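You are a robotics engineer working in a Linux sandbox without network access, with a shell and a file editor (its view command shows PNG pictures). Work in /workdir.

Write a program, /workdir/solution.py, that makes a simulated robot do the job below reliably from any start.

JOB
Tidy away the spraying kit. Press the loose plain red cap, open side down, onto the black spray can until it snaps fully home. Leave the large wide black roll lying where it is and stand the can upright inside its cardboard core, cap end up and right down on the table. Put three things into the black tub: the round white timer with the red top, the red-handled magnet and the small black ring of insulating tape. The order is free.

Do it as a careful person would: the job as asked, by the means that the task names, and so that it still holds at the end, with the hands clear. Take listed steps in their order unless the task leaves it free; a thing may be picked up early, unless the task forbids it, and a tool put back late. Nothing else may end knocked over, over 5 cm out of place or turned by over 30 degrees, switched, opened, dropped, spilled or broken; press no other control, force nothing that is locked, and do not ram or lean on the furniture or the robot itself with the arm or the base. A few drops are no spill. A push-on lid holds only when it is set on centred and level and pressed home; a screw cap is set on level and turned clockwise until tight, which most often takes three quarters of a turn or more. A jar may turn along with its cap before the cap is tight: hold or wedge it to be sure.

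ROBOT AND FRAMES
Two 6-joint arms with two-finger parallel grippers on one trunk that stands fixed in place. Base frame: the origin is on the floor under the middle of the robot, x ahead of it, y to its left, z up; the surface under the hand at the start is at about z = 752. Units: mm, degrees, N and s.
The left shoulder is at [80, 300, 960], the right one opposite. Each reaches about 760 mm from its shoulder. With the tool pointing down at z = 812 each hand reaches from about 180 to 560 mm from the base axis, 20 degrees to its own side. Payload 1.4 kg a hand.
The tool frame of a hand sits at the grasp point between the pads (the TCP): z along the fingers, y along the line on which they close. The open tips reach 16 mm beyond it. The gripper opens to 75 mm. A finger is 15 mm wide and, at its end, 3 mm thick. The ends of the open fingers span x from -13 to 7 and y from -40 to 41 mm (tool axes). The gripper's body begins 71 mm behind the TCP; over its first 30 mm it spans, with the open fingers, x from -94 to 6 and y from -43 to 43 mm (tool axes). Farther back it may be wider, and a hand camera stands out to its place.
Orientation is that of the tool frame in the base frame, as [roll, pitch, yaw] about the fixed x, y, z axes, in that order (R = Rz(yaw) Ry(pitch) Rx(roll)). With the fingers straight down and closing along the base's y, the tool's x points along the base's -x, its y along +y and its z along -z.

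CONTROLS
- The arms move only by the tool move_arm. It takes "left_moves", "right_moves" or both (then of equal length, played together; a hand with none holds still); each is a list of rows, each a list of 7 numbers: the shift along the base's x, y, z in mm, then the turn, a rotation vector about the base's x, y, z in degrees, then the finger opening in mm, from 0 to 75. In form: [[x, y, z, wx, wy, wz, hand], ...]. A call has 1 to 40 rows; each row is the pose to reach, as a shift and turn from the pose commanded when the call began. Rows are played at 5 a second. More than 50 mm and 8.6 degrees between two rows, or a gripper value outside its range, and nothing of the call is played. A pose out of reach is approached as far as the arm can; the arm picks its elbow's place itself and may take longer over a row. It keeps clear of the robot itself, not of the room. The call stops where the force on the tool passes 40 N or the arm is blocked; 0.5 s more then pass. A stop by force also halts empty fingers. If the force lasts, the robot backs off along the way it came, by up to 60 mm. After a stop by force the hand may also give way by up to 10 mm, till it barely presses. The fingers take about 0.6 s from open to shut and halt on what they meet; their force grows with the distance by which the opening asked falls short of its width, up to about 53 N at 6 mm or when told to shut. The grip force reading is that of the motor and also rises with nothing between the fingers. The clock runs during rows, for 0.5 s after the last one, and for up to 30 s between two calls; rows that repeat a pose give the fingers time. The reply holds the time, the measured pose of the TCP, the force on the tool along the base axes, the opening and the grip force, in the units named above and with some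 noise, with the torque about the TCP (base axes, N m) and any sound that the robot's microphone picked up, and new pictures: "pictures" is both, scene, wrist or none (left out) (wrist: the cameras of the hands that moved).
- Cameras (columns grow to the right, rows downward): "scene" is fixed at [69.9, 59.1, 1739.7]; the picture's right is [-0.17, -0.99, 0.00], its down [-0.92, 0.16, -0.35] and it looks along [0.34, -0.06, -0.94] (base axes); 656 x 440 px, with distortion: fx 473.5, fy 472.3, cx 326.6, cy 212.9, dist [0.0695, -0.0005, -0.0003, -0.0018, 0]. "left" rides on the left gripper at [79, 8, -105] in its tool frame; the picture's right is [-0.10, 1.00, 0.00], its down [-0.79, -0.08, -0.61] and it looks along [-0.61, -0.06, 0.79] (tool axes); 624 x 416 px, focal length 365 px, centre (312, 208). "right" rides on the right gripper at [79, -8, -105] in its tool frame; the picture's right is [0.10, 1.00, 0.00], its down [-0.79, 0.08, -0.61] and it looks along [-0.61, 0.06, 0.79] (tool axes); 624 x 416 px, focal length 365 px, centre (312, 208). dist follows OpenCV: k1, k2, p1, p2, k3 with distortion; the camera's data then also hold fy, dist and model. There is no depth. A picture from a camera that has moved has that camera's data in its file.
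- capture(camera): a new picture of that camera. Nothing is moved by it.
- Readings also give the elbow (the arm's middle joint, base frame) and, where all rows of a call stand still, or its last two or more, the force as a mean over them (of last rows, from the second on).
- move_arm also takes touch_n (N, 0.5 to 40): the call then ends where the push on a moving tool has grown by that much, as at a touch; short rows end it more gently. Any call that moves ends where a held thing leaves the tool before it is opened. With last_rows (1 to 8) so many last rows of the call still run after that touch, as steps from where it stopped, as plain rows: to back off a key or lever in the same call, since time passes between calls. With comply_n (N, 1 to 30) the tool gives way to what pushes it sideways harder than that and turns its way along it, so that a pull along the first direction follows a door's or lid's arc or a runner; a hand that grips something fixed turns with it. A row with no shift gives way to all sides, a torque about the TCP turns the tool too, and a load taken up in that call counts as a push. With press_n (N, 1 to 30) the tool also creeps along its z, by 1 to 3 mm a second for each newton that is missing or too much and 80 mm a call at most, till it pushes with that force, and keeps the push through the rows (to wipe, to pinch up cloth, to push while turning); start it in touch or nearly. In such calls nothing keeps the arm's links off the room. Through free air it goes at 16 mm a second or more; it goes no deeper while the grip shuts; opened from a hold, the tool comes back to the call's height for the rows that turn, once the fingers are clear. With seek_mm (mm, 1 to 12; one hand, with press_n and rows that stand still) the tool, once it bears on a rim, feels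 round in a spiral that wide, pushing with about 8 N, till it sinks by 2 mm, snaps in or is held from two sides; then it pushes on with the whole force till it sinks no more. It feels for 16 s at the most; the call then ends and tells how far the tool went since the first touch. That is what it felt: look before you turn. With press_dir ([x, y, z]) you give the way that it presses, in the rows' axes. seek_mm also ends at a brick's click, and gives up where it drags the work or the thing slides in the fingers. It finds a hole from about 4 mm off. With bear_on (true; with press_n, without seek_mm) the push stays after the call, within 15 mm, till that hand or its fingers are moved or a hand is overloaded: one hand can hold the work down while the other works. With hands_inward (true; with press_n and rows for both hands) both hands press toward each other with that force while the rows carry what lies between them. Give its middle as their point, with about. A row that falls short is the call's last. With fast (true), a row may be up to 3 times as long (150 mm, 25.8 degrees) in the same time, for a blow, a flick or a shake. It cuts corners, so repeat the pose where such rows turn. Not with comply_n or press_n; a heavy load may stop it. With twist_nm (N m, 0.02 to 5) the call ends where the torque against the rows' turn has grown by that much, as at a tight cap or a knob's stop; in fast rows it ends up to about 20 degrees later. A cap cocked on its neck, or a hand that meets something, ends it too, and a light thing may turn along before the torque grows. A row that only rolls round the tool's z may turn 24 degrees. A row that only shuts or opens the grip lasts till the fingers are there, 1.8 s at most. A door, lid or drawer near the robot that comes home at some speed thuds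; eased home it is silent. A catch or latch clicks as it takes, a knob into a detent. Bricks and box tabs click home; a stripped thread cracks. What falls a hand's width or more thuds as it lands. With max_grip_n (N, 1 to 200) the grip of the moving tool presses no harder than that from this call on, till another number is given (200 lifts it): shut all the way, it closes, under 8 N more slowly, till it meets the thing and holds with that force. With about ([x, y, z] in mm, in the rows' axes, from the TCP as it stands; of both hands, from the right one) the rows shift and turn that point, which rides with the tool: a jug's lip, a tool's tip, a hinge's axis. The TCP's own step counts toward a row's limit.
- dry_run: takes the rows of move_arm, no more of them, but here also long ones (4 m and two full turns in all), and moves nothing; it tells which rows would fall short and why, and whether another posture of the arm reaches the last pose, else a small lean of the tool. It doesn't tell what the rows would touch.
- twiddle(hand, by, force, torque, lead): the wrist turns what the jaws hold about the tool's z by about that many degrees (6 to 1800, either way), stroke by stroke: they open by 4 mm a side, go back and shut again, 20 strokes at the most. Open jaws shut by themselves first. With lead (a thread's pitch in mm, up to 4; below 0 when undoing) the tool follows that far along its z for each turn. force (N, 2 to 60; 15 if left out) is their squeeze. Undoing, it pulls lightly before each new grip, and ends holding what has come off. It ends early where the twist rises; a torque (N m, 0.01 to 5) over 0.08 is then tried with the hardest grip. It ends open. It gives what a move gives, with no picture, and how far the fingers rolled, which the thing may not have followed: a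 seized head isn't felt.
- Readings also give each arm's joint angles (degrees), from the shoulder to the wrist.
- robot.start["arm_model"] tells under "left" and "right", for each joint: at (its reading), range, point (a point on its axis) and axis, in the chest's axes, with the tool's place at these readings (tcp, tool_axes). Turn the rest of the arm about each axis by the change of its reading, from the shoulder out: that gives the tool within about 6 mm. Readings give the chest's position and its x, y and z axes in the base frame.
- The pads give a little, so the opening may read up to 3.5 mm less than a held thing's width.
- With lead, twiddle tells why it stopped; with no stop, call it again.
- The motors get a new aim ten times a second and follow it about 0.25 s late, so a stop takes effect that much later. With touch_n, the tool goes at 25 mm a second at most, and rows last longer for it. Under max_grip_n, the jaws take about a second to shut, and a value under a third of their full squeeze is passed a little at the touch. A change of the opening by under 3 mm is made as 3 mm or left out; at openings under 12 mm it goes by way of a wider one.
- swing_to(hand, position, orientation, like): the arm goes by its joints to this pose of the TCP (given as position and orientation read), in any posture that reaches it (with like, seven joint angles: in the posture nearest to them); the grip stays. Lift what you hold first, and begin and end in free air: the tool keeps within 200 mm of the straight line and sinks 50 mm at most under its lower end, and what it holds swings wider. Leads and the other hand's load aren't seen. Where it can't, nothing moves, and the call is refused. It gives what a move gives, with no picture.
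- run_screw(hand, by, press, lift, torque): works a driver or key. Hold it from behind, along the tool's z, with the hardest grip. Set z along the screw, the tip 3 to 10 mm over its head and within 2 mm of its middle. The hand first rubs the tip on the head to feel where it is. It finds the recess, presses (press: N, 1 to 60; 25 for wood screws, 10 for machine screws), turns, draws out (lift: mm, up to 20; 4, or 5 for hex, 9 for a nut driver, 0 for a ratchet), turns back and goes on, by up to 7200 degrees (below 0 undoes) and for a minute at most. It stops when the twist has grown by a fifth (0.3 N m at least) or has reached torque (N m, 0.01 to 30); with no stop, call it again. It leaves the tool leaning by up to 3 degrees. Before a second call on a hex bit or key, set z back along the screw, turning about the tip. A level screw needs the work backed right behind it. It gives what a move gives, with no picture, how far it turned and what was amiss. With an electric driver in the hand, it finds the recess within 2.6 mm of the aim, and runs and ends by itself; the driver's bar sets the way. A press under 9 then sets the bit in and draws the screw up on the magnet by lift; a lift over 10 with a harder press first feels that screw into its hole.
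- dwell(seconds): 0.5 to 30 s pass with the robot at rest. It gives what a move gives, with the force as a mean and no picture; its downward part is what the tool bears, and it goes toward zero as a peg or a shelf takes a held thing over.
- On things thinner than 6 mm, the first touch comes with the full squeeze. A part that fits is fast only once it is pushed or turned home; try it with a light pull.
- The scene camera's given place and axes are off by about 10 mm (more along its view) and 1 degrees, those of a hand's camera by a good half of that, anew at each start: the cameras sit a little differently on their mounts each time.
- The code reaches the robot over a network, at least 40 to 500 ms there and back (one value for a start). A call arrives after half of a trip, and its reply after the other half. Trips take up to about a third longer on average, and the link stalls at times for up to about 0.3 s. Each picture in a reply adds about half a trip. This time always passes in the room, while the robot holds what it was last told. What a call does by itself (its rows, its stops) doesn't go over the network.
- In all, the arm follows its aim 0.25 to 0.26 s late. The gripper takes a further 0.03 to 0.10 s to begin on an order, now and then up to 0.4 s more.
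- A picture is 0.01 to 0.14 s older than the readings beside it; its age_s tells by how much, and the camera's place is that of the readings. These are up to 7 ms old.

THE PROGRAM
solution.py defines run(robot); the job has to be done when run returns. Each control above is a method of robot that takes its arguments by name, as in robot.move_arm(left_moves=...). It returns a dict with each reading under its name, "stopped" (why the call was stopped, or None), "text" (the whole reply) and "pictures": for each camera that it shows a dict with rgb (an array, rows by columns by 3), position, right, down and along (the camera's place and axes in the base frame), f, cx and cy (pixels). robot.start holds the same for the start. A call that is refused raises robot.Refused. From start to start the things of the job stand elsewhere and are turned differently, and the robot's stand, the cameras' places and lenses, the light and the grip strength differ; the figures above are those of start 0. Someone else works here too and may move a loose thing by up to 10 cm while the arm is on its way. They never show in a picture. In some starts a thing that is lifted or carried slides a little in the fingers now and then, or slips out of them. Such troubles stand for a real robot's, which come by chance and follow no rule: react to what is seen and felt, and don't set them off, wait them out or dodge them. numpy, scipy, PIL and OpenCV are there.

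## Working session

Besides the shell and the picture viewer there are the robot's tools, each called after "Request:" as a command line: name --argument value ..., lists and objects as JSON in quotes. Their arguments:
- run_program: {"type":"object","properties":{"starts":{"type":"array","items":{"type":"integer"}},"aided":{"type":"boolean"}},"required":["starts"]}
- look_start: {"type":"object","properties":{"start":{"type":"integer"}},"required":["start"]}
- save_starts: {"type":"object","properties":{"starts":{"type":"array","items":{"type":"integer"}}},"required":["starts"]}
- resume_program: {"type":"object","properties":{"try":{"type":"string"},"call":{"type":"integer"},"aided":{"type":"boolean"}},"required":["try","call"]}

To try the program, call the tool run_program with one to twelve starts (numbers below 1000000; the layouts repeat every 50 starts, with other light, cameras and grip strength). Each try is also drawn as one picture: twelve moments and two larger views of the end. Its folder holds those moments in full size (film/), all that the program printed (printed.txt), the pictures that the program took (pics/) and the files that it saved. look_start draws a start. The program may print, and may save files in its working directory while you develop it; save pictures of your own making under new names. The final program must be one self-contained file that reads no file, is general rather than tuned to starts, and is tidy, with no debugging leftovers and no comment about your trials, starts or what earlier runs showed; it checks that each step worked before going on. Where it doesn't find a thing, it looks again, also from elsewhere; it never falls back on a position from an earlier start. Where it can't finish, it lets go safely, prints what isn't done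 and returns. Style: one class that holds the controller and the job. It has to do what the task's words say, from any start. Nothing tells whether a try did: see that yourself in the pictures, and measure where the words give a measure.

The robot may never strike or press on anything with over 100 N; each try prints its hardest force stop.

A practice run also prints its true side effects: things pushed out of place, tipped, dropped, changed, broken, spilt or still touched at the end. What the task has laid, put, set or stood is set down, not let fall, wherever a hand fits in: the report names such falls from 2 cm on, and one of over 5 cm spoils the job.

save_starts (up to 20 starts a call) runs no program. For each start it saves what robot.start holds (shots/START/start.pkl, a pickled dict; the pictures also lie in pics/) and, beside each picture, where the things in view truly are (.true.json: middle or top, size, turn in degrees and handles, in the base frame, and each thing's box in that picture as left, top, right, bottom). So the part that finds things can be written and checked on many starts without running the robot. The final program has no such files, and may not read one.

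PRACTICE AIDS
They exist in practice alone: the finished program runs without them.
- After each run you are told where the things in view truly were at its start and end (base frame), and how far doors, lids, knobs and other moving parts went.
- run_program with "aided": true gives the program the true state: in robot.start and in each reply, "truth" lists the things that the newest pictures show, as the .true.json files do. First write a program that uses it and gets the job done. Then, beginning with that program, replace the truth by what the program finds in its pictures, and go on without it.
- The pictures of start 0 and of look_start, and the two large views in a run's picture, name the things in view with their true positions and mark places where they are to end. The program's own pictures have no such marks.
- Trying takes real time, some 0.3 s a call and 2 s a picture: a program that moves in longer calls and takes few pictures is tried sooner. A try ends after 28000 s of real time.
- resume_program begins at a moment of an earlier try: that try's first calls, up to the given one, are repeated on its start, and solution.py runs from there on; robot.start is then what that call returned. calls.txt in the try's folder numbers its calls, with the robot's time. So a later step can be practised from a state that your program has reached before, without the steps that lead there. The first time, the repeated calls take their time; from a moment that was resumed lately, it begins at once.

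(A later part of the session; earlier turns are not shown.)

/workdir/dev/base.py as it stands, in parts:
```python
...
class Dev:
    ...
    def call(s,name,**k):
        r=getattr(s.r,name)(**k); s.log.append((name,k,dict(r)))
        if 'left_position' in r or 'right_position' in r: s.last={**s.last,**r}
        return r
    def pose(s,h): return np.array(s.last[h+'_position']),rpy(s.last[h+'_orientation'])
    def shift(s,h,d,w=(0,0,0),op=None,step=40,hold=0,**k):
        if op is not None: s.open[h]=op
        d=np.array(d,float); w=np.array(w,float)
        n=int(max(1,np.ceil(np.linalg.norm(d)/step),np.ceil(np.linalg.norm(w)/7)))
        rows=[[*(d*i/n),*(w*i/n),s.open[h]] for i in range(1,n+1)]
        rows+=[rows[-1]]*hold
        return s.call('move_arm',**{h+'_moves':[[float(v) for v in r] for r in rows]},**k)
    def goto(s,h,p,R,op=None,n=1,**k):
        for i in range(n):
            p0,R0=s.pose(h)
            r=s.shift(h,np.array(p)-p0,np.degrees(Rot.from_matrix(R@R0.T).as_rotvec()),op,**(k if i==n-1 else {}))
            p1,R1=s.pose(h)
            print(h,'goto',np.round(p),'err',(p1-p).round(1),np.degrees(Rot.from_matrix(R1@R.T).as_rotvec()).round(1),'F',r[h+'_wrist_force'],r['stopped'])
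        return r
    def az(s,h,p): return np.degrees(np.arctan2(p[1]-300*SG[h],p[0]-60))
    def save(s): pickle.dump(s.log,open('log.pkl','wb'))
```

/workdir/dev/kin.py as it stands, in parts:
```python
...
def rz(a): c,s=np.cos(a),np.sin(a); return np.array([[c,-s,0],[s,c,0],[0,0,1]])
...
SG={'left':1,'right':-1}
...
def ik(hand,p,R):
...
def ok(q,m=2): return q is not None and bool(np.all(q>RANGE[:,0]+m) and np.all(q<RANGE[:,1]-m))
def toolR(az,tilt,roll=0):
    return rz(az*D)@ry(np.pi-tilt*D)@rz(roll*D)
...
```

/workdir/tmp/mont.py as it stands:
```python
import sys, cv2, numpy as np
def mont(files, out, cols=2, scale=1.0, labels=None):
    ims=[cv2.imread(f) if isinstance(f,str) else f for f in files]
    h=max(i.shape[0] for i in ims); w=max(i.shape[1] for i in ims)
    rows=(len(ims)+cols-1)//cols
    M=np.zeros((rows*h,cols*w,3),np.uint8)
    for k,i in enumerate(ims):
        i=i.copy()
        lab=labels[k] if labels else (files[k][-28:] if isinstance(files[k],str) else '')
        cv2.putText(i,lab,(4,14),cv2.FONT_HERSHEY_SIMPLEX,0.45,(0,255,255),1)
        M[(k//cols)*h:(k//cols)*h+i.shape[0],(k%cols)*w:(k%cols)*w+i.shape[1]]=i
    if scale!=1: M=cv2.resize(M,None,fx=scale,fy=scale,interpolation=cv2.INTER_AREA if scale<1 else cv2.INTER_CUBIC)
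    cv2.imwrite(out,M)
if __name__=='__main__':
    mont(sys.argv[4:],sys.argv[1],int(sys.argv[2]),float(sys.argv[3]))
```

View /workdir/tmp/m1.png

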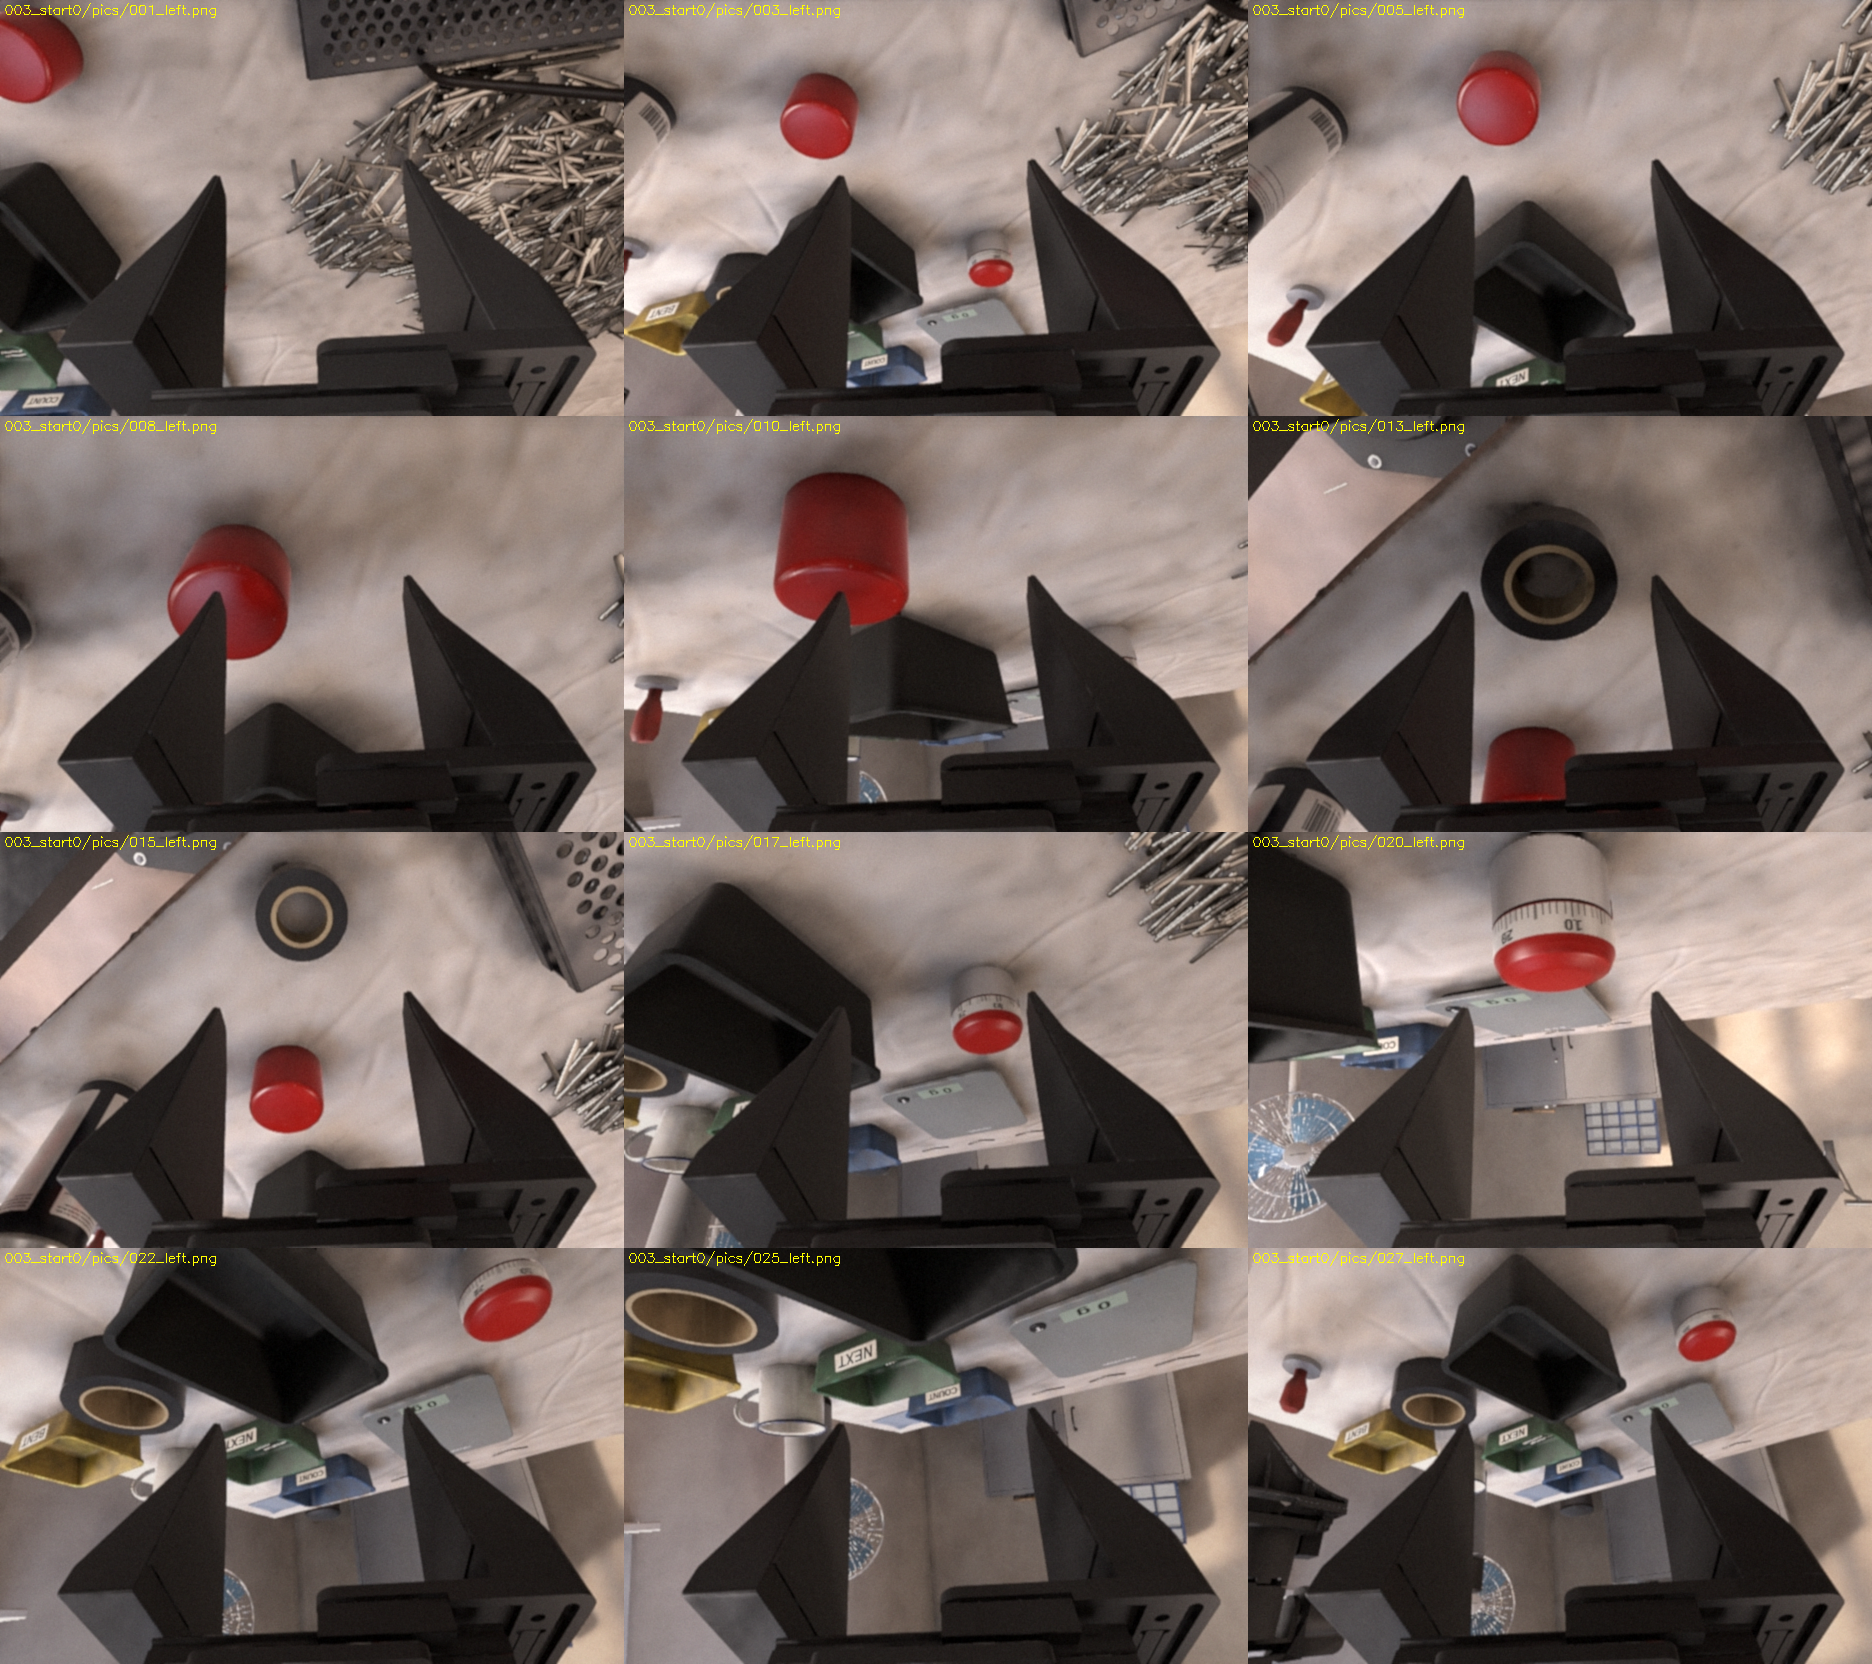

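View /workdir/tmp/m2.png

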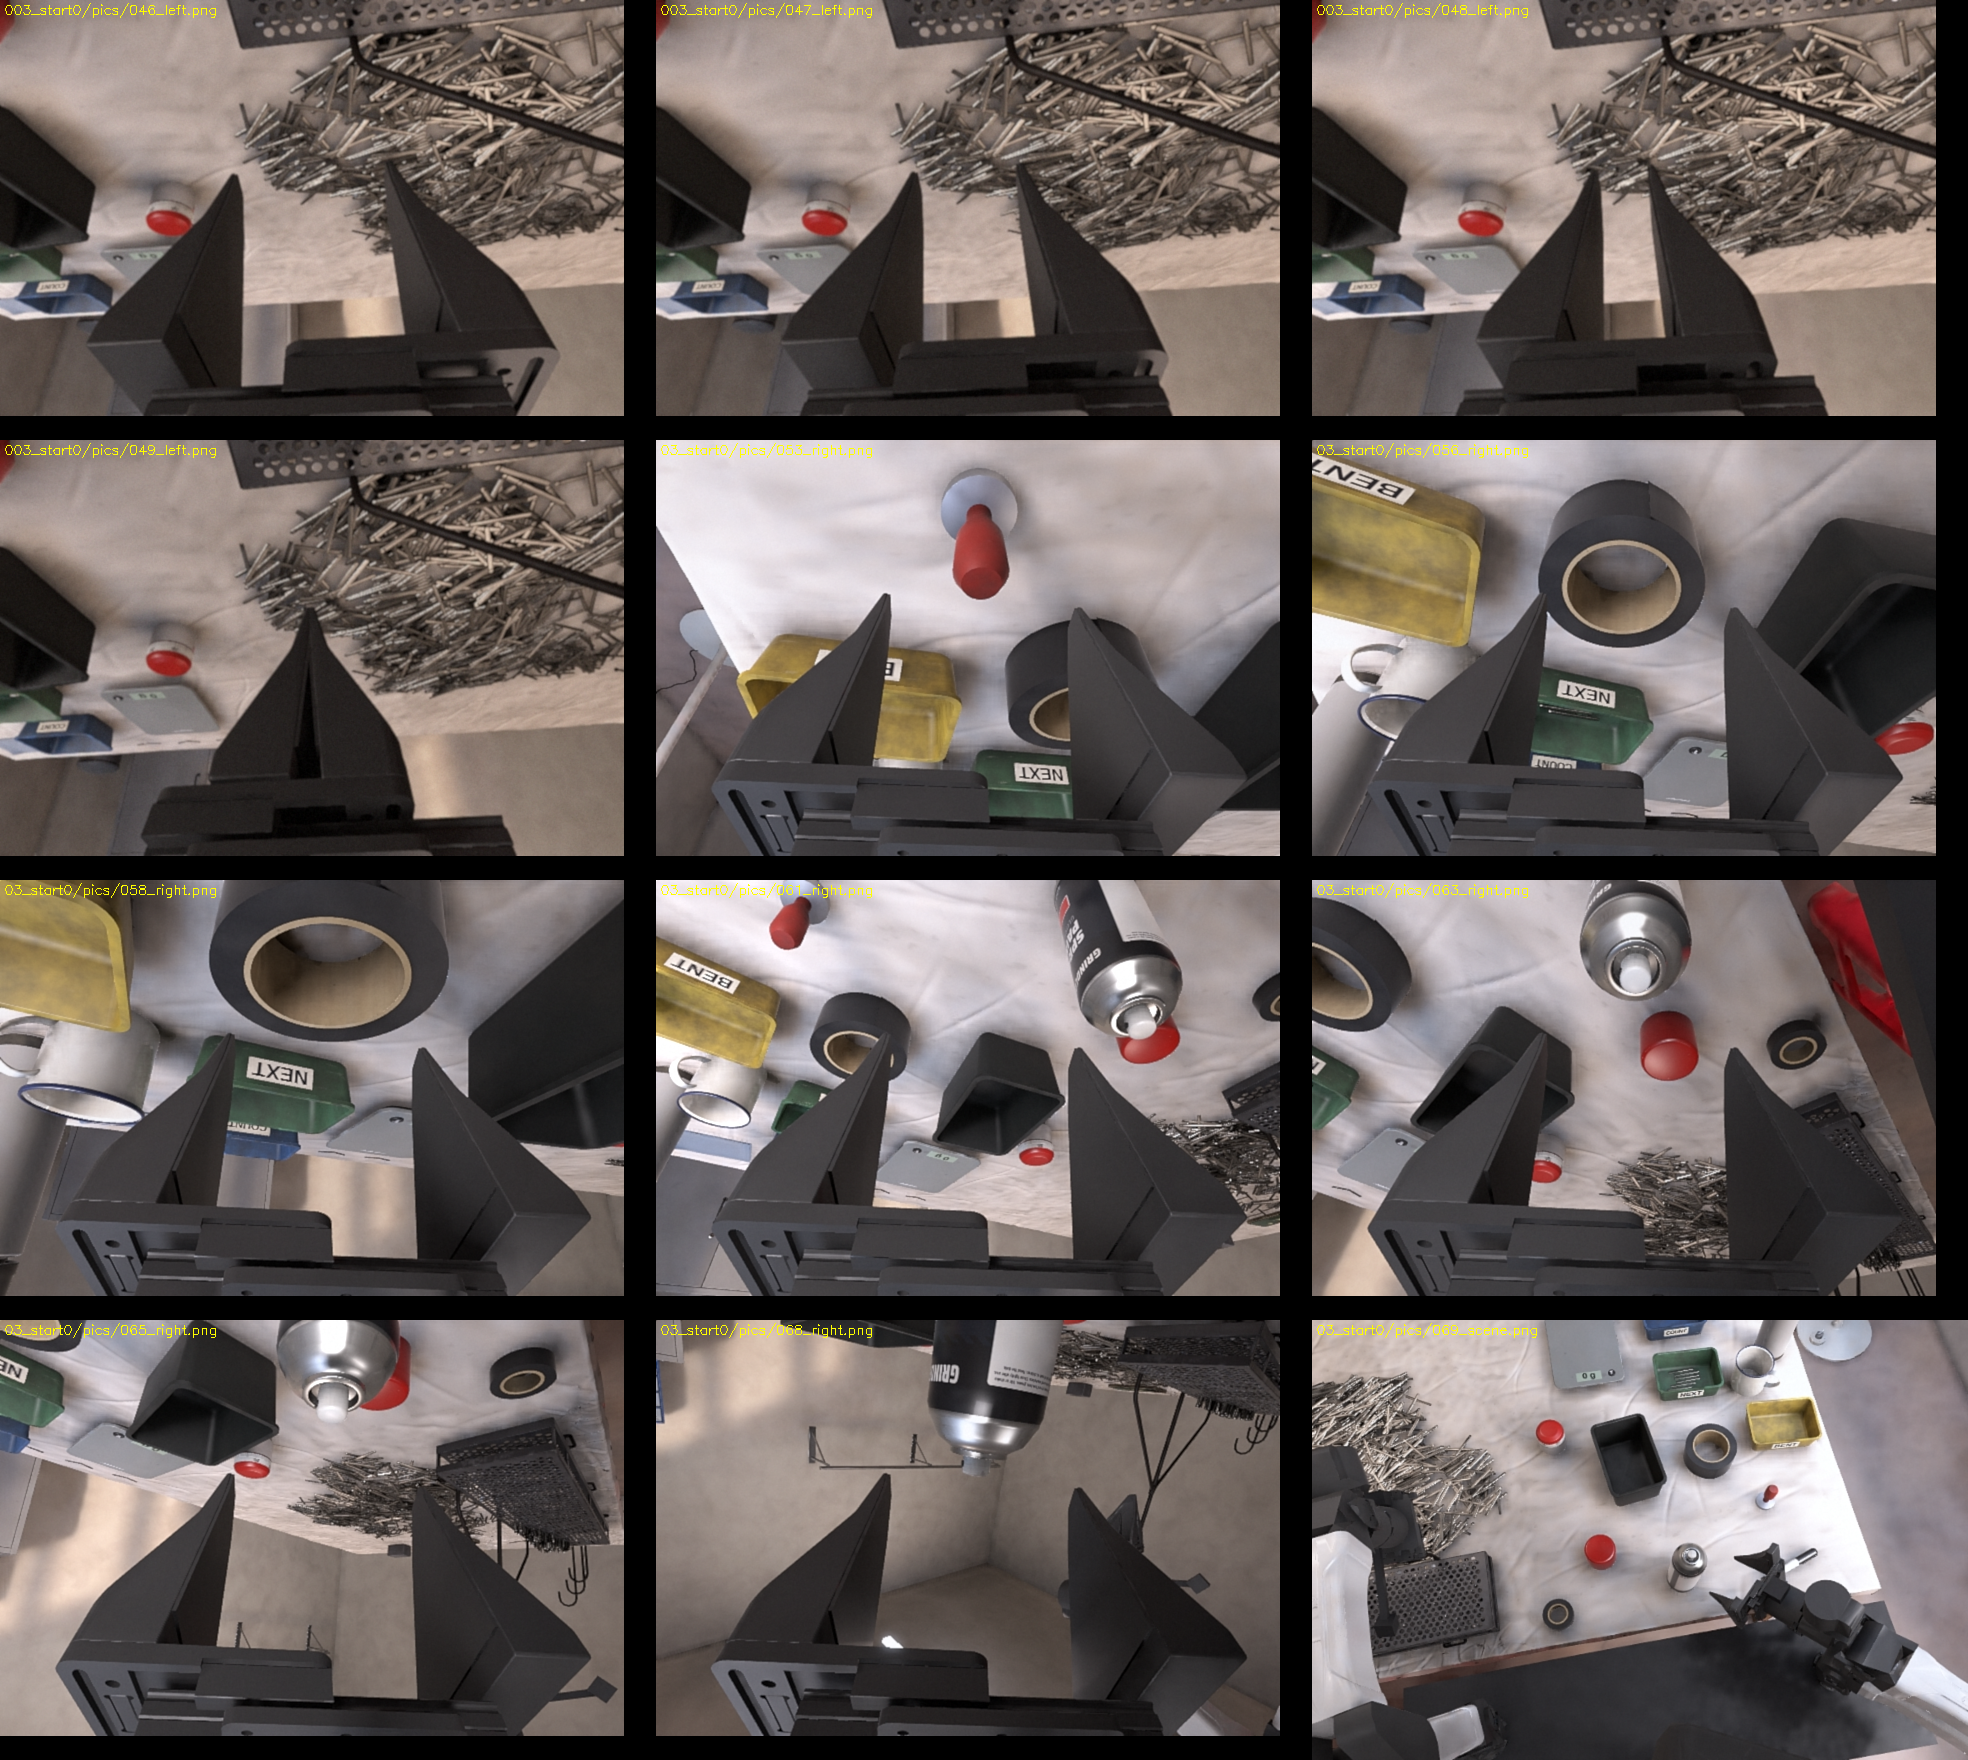

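```bash
cd /workdir; python3 - <<'EOF'
import pickle, numpy as np
log=pickle.load(open('runs/003_start0/log.pkl','rb'))
for i,(n,k,r) in enumerate(log):
    if r.get('pictures') and i in (0,3,5,13,17,23,48,50,57,58):
        t=r['truth']
        print(i,n,list(r['pictures']), type(t))
        for th in t:
            if th['name']!='heaped strip': print('    ',{a:b for a,b in th.items() if a not in('size','foot_top_z','tilt','yaw')})
EOF
head -8 runs/003_start0/calls.txt | cut -c1-200; ls runs/003_start0/film
python3 - <<'EOF'
import cv2, numpy as np
P='/workdir/runs/003_start0/pics/'
def crop(f,x0,y0,x1,y1,s):
    im=cv2.imread(P+f)[y0:y1,x0:x1]; im=(255*(im/255.)**0.7).astype(np.uint8)
    return cv2.resize(im,None,fx=s,fy=s,interpolation=cv2.INTER_CUBIC)
import sys; sys.path.insert(0,'/workdir/tmp')
from mont import mont
mont([crop('068_right.png',250,0,420,170,3),crop('061_right.png',380,0,550,170,3),crop('063_right.png',240,0,410,170,3),crop('020_left.png',220,0,390,170,3),crop('053_right.png',240,10,410,180,3),crop('010_left.png',130,45,300,215,3)],'/workdir/tmp/m1.png',3)
EOF
```

```text
0 start ['scene', 'right', 'left'] <class 'list'>
     {'name': 'spray can', 'centre': [292.0, -91.0, 839.0]}
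     {'name': 'work table', 'centre': [685.0, 350.0, 375.0]}
     {'name': 'insulating tape', 'centre': [258.0, 174.0, 759.0]}
     {'name': 'plastic tub', 'centre': [557.0, -21.0, 792.0]}
     {'name': 'pick-up magnet', 'centre': [432.0, -310.0, 785.0]}
     {'name': 'kitchen timer', 'centre': [657.0, 138.0, 767.0]}
     {'name': 'marker pen', 'centre': [275.0, -320.0, 759.0]}
3 move_arm ['left'] <class 'list'>
     {'name': 'spray can', 'centre': [292.0, -91.0, 839.0]}
     {'name': 'work table', 'centre': [685.0, 350.0, 375.0]}
     {'name': 'insulating tape', 'centre': [258.0, 174.0, 759.0]}
     {'name': 'plastic tub', 'centre': [557.0, -21.0, 792.0]}
     {'name': 'pick-up magnet', 'centre': [432.0, -310.0, 785.0]}
     {'name': 'kitchen timer', 'centre': [657.0, 138.0, 767.0]}
     {'name': 'marker pen', 'centre': [275.0, -320.0, 759.0]}
     {'name': 'duct tape', 'centre': [565.0, -210.0, 774.0]}
     {'name': 'lid', 'centre': [370.0, 70.0, 776.0]}
     {'name': 'reject tub', 'centre': [600.0, -385.0, 775.0]}
5 move_arm ['left'] <class 'list'>
     {'name': 'spray can', 'centre': [292.0, -91.0, 839.0]}
     {'name': 'work table', 'centre': [685.0, 350.0, 375.0]}
     {'name': 'insulating tape', 'centre': [258.0, 174.0, 759.0]}
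     {'name': 'plastic tub', 'centre': [557.0, -21.0, 792.0]}
     {'name': 'pick-up magnet', 'centre': [432.0, -310.0, 785.0]}
     {'name': 'kitchen timer', 'centre': [657.0, 138.0, 767.0]}
     {'name': 'marker pen', 'centre': [275.0, -320.0, 759.0]}
     {'name': 'lid', 'centre': [370.0, 70.0, 776.0]}
     {'name': 'duct tape', 'centre': [565.0, -210.0, 774.0]}
     {'name': 'reject tub', 'centre': [600.0, -385.0, 775.0]}
13 move_arm ['left'] <class 'list'>
     {'name': 'spray can', 'centre': [292.0, -91.0, 839.0]}
     {'name': 'work table', 'centre': [685.0, 350.0, 375.0]}
     {'name': 'insulating tape', 'centre': [258.0, 174.0, 759.0]}
     {'name': 'plastic tub', 'centre': [557.0, -21.0, 792.0]}
     {'name': 'pick-up magnet', 'centre': [432.0, -310.0, 785.0]}
     {'name': 'kitchen timer', 'centre': [657.0, 138.0, 767.0]}
     {'name': 'marker pen', 'centre': [275.0, -320.0, 759.0]}
     {'name': 'lid', 'centre': [370.0, 70.0, 776.0]}
     {'name': 'duct tape', 'centre': [565.0, -210.0, 774.0]}
     {'name': 'reject tub', 'centre': [600.0, -385.0, 775.0]}
17 move_arm ['left'] <class 'list'>
     {'name': 'spray can', 'centre': [292.0, -91.0, 839.0]}
     {'name': 'work table', 'centre': [685.0, 350.0, 375.0]}
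     {'name': 'insulating tape', 'centre': [258.0, 174.0, 759.0]}
     {'name': 'plastic tub', 'centre': [557.0, -21.0, 792.0]}
     {'name': 'pick-up magnet', 'centre': [432.0, -310.0, 785.0]}
     {'name': 'kitchen timer', 'centre': [657.0, 138.0, 767.0]}
     {'name': 'dial', 'centre': [657.0, 138.0, 798.0], 'moves': 'turns', 'axis': [0.0, 0.0, -1.0], 'pivot': [657.0, 138.0, 789.0], 'now': 0.0, 'shut_open': [0.0, 355.0]}
     {'name': 'marker pen', 'centre': [275.0, -320.0, 759.0]}
23 move_arm ['left'] <class 'list'>
     {'name': 'spray can', 'centre': [292.0, -91.0, 839.0]}
     {'name': 'work table', 'centre': [685.0, 350.0, 375.0]}
     {'name': 'insulating tape', 'centre': [258.0, 174.0, 759.0]}
     {'name': 'plastic tub', 'centre': [557.0, -21.0, 792.0]}
     {'name': 'pick-up magnet', 'centre': [432.0, -310.0, 785.0]}
     {'name': 'kitchen timer', 'centre': [657.0, 138.0, 767.0]}
     {'name': 'marker pen', 'centre': [275.0, -320.0, 759.0]}
     {'name': 'duct tape', 'centre': [565.0, -210.0, 774.0]}
     {'name': 'lid', 'centre': [370.0, 70.0, 776.0]}
     {'name': 'reject tub', 'centre': [600.0, -385.0, 775.0]}
     {'name': 'dial', 'centre': [657.0, 138.0, 798.0], 'moves': 'turns', 'axis': [0.0, 0.0, -1.0], 'pivot': [657.0, 138.0, 789.0], 'now': 0.0, 'shut_open': [0.0, 355.0]}
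     {'name': 'enamel mug', 'centre': [735.0, -360.0, 790.0], 'handles': [[698.0, -404.0, 801.0]]}
57 move_arm ['right'] <class 'list'>
     {'name': 'spray can', 'centre': [292.0, -91.0, 839.0]}
     {'name': 'work table', 'centre': [685.0, 350.0, 375.0]}
     {'name': 'insulating tape', 'centre': [258.0, 174.0, 759.0]}
     {'name': 'plastic tub', 'centre': [557.0, -21.0, 792.0]}
     {'name': 'pick-up magnet', 'centre': [432.0, -310.0, 785.0]}
     {'name': 'kitchen timer', 'centre': [657.0, 138.0, 767.0]}
     {'name': 'marker pen', 'centre': [275.0, -320.0, 759.0]}
58 capture ['scene'] <class 'list'>
     {'name': 'spray can', 'centre': [292.0, -91.0, 839.0]}
     {'name': 'work table', 'centre': [685.0, 350.0, 375.0]}
     {'name': 'insulating tape', 'centre': [258.0, 174.0, 759.0]}
     {'name': 'plastic tub', 'centre': [557.0, -21.0, 792.0]}
     {'name': 'pick-up magnet', 'centre': [432.0, -310.0, 785.0]}
     {'name': 'kitchen timer', 'centre': [657.0, 138.0, 767.0]}
     {'name': 'marker pen', 'centre': [275.0, -320.0, 759.0]}
1 1.2 s move_arm
2 2.7 s move_arm
3 3.5 s move_arm
4 4.8 s move_arm
5 5.6 s move_arm
6 6.9 s move_arm
7 7.7 s move_arm
8 9.3 s move_arm
00_0s.png
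01_6s.png
02_12s.png
03_24s.png
04_30s.png
05_35s.png
06_41s.png
07_46s.png
08_51s.png
09_62s.png
10_64s.png
11_64s.png
```

View /workdir/tmp/m1.png

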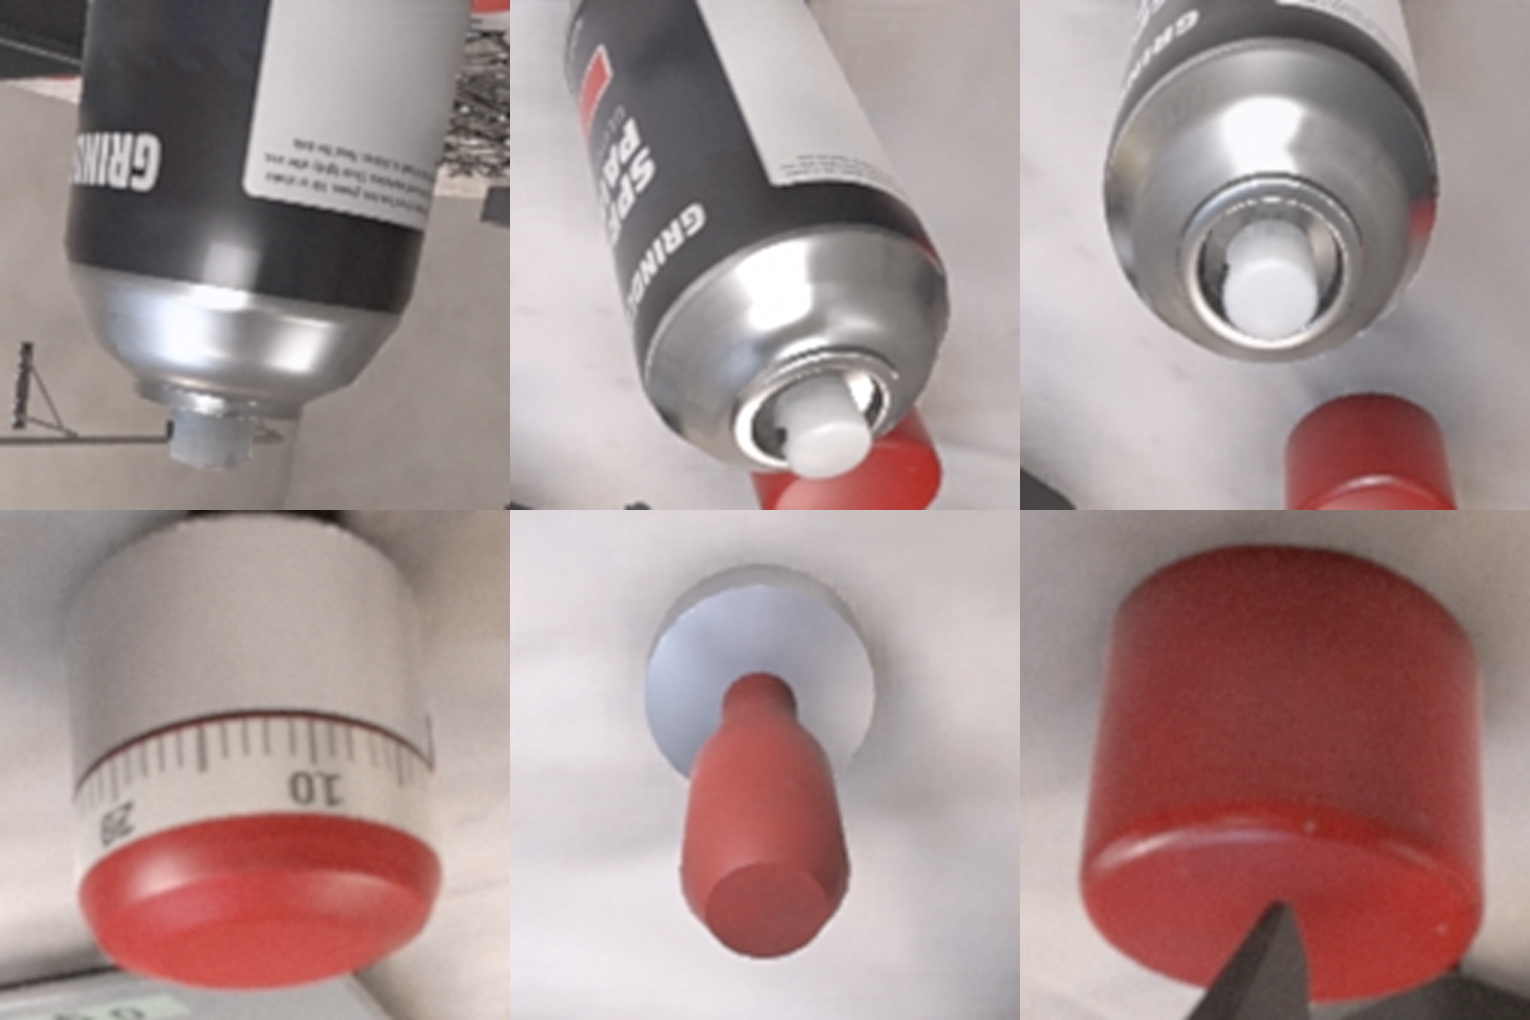

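```bash
cd /workdir; cat > tmp/zoom.py <<'EOF'
import cv2, numpy as np
def zoom(f,x0,y0,x1,y1,s,g=0.6,grid=20):
    im=cv2.imread(f) if isinstance(f,str) else f
    im=im[y0:y1,x0:x1]; im=(255*(im/255.)**g).astype(np.uint8)
    im=cv2.resize(im,None,fx=s,fy=s,interpolation=cv2.INTER_CUBIC)
    if grid:
        for x in range(-(-x0//grid)*grid,x1,grid):
            X=int((x-x0+.5)*s); cv2.line(im,(X,0),(X,8),(0,255,0),1); cv2.putText(im,str(x),(X-12,20),0,0.35,(0,160,0),1)
            for y in range(-(-y0//grid)*grid,y1,grid): cv2.circle(im,(X,int((y-y0+.5)*s)),1,(0,255,0),-1)
        for y in range(-(-y0//grid)*grid,y1,grid):
            Y=int((y-y0+.5)*s); cv2.putText(im,str(y),(0,Y+4),0,0.35,(0,160,0),1)
    return im
EOF
python3 - <<'EOF'
import sys; sys.path.insert(0,'/workdir/tmp')
from zoom import *
P='/workdir/runs/003_start0/pics/'
a=zoom(P+'068_right.png',30,130,620,416,3)
b=zoom(P+'049_left.png',30,130,620,416,3,0.45)
cv2.imwrite('/workdir/tmp/m1.png',np.vstack([a,b]))
EOF
```

```text
(no output)
```

View /workdir/tmp/m1.png

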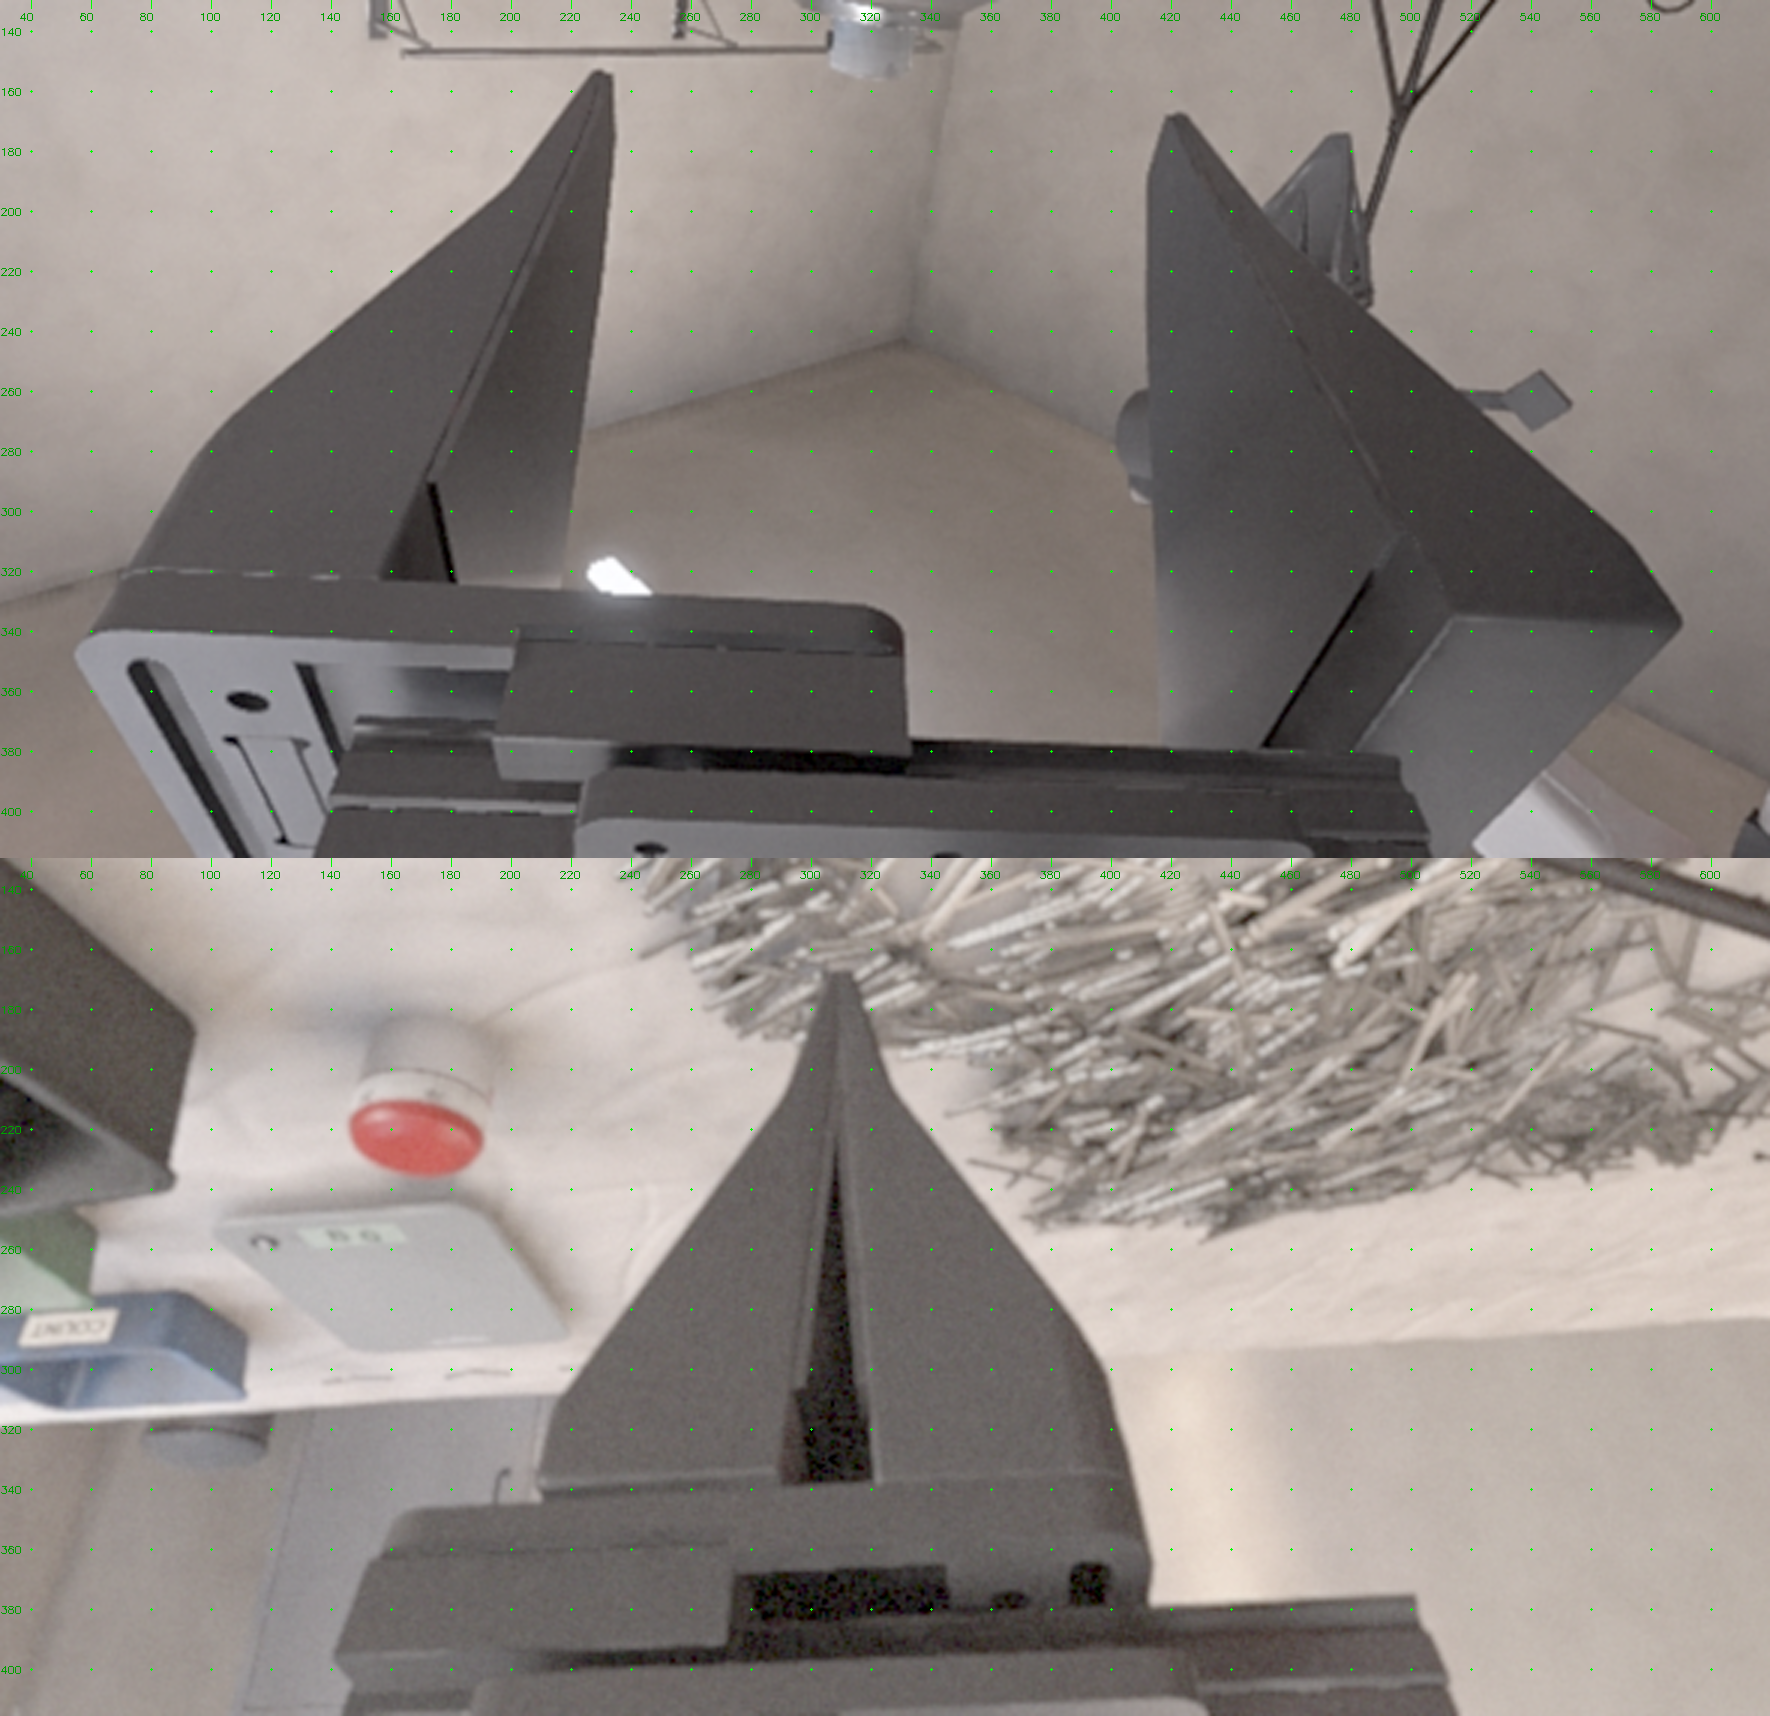

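```bash
cd /workdir; cat > dev/e2.py <<'EOF'
def run(robot):
    d=Dev(robot)
    rng=np.random.default_rng(int(robot.start['left_position'][0]*10))
    T={}
    def upd():
        for t in d.last['truth']:
            if 'size' in t and 'strip' not in t['name'] and t['name']!='work table': T[t['name']]=t
    def cloud(p,R):
        pts=[(x,y,z) for x in(-10,7) for y in(-42,0,42) for z in (16,-20)]+[(x,y,z) for x in (-94,-45,6) for y in (-65,-30,0,30,65) for z in(-65,-100)]+[(79,0,-105),(40,0,-105),(95,0,-105),(-44,0,-166),(-44,0,-240)]
        return p+np.array(pts)@R.T
    def clear(p,R):
        P=cloud(p,R); m=P[:,2].min()-750
        for t in T.values():
            r=np.hypot(*t['size'][:2])/2 if 'tub' in t['name'] or 'pen' in t['name'] else t['size'][0]/2
            top=t['foot_top_z'][1]+(30 if 'timer' in t['name'] else 0)
            m=min(m,np.hypot(np.maximum(np.hypot(*(P[:,:2]-t['centre'][:2]).T)-r,0),np.maximum(P[:,2]-top,0)).min())
        return m
    def seen(h,p,R):
        c=p+R@[78.5,7*SG[h],-105]; A=R@np.array([[0,1,0],[-.79,0,-.61],[-.61,0,.79]]).T
        n=0
        for k in ('lid','duct tape','kitchen timer','insulating tape','pick-up magnet'):
            if k in T:
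                q=A.T@(np.array(T[k]['centre'])-c); u,v=312+365*q[:2]/q[2]
                if q[2]>0 and 40<u<584 and 30<v<300 and (v<140 or 250<u<380): n+=1
        return n
    try:
        upd()
        for h in ('left','right'):
            p,R=d.pose(h); d.goto(h,[p[0]-40,p[1],1020],toolR(0,15))
            p=[330,100*SG[h],1030]; d.goto(h,p,toolR(d.az(h,p),10),pictures='wrist'); upd()
            p=[450,100*SG[h],1030]; d.goto(h,p,toolR(d.az(h,p),20),pictures='wrist'); upd()
            p=[400,220*SG[h],1020]; d.goto(h,p,toolR(d.az(h,p),15),pictures='wrist'); upd()
            for o in (50,25,0): d.shift(h,[0,0,0],op=o,hold=3,pictures='wrist')
            d.shift(h,[0,0,0],op=75,hold=3)
            n=0
            for it in range(200000):
                p=np.array([rng.uniform(200,650),rng.uniform(-250,230) if h=='left' else rng.uniform(-380,200),rng.uniform(790,1020)])
                R=rz(rng.normal(0,15)*D)@toolR(d.az(h,p),rng.uniform(-15,50),rng.normal(0,15))
                if not ok(ik(h,p,R),6) or seen(h,p,R)<(2 if it<100000 else 1): continue
                if min(clear(p+[0,0,z],R) for z in np.arange(0,1030-p[2],25))<35: continue
                up=np.array([p[0],p[1],1020])
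                if not ok(ik(h,up,R),1) or clear(up,R)<60: continue
                if n%2==0 and p[2]>900: continue
                d.goto(h,up,R); d.goto(h,p,R,hold=2,pictures='wrist'); upd()
                if n%4==0:
                    d.shift(h,[0,0,-10]); d.shift(h,[0,0,10],hold=2,pictures='wrist')
                d.goto(h,up,R)
                n+=1
                if n==10: break
            d.call('capture',camera='scene')
            d.goto(h,[300,300*SG[h],1020],toolR(0,15))
    finally:
        d.save()
EOF
cat dev/kin.py dev/base.py dev/e2.py > solution.py
```

```text
(no output)
```

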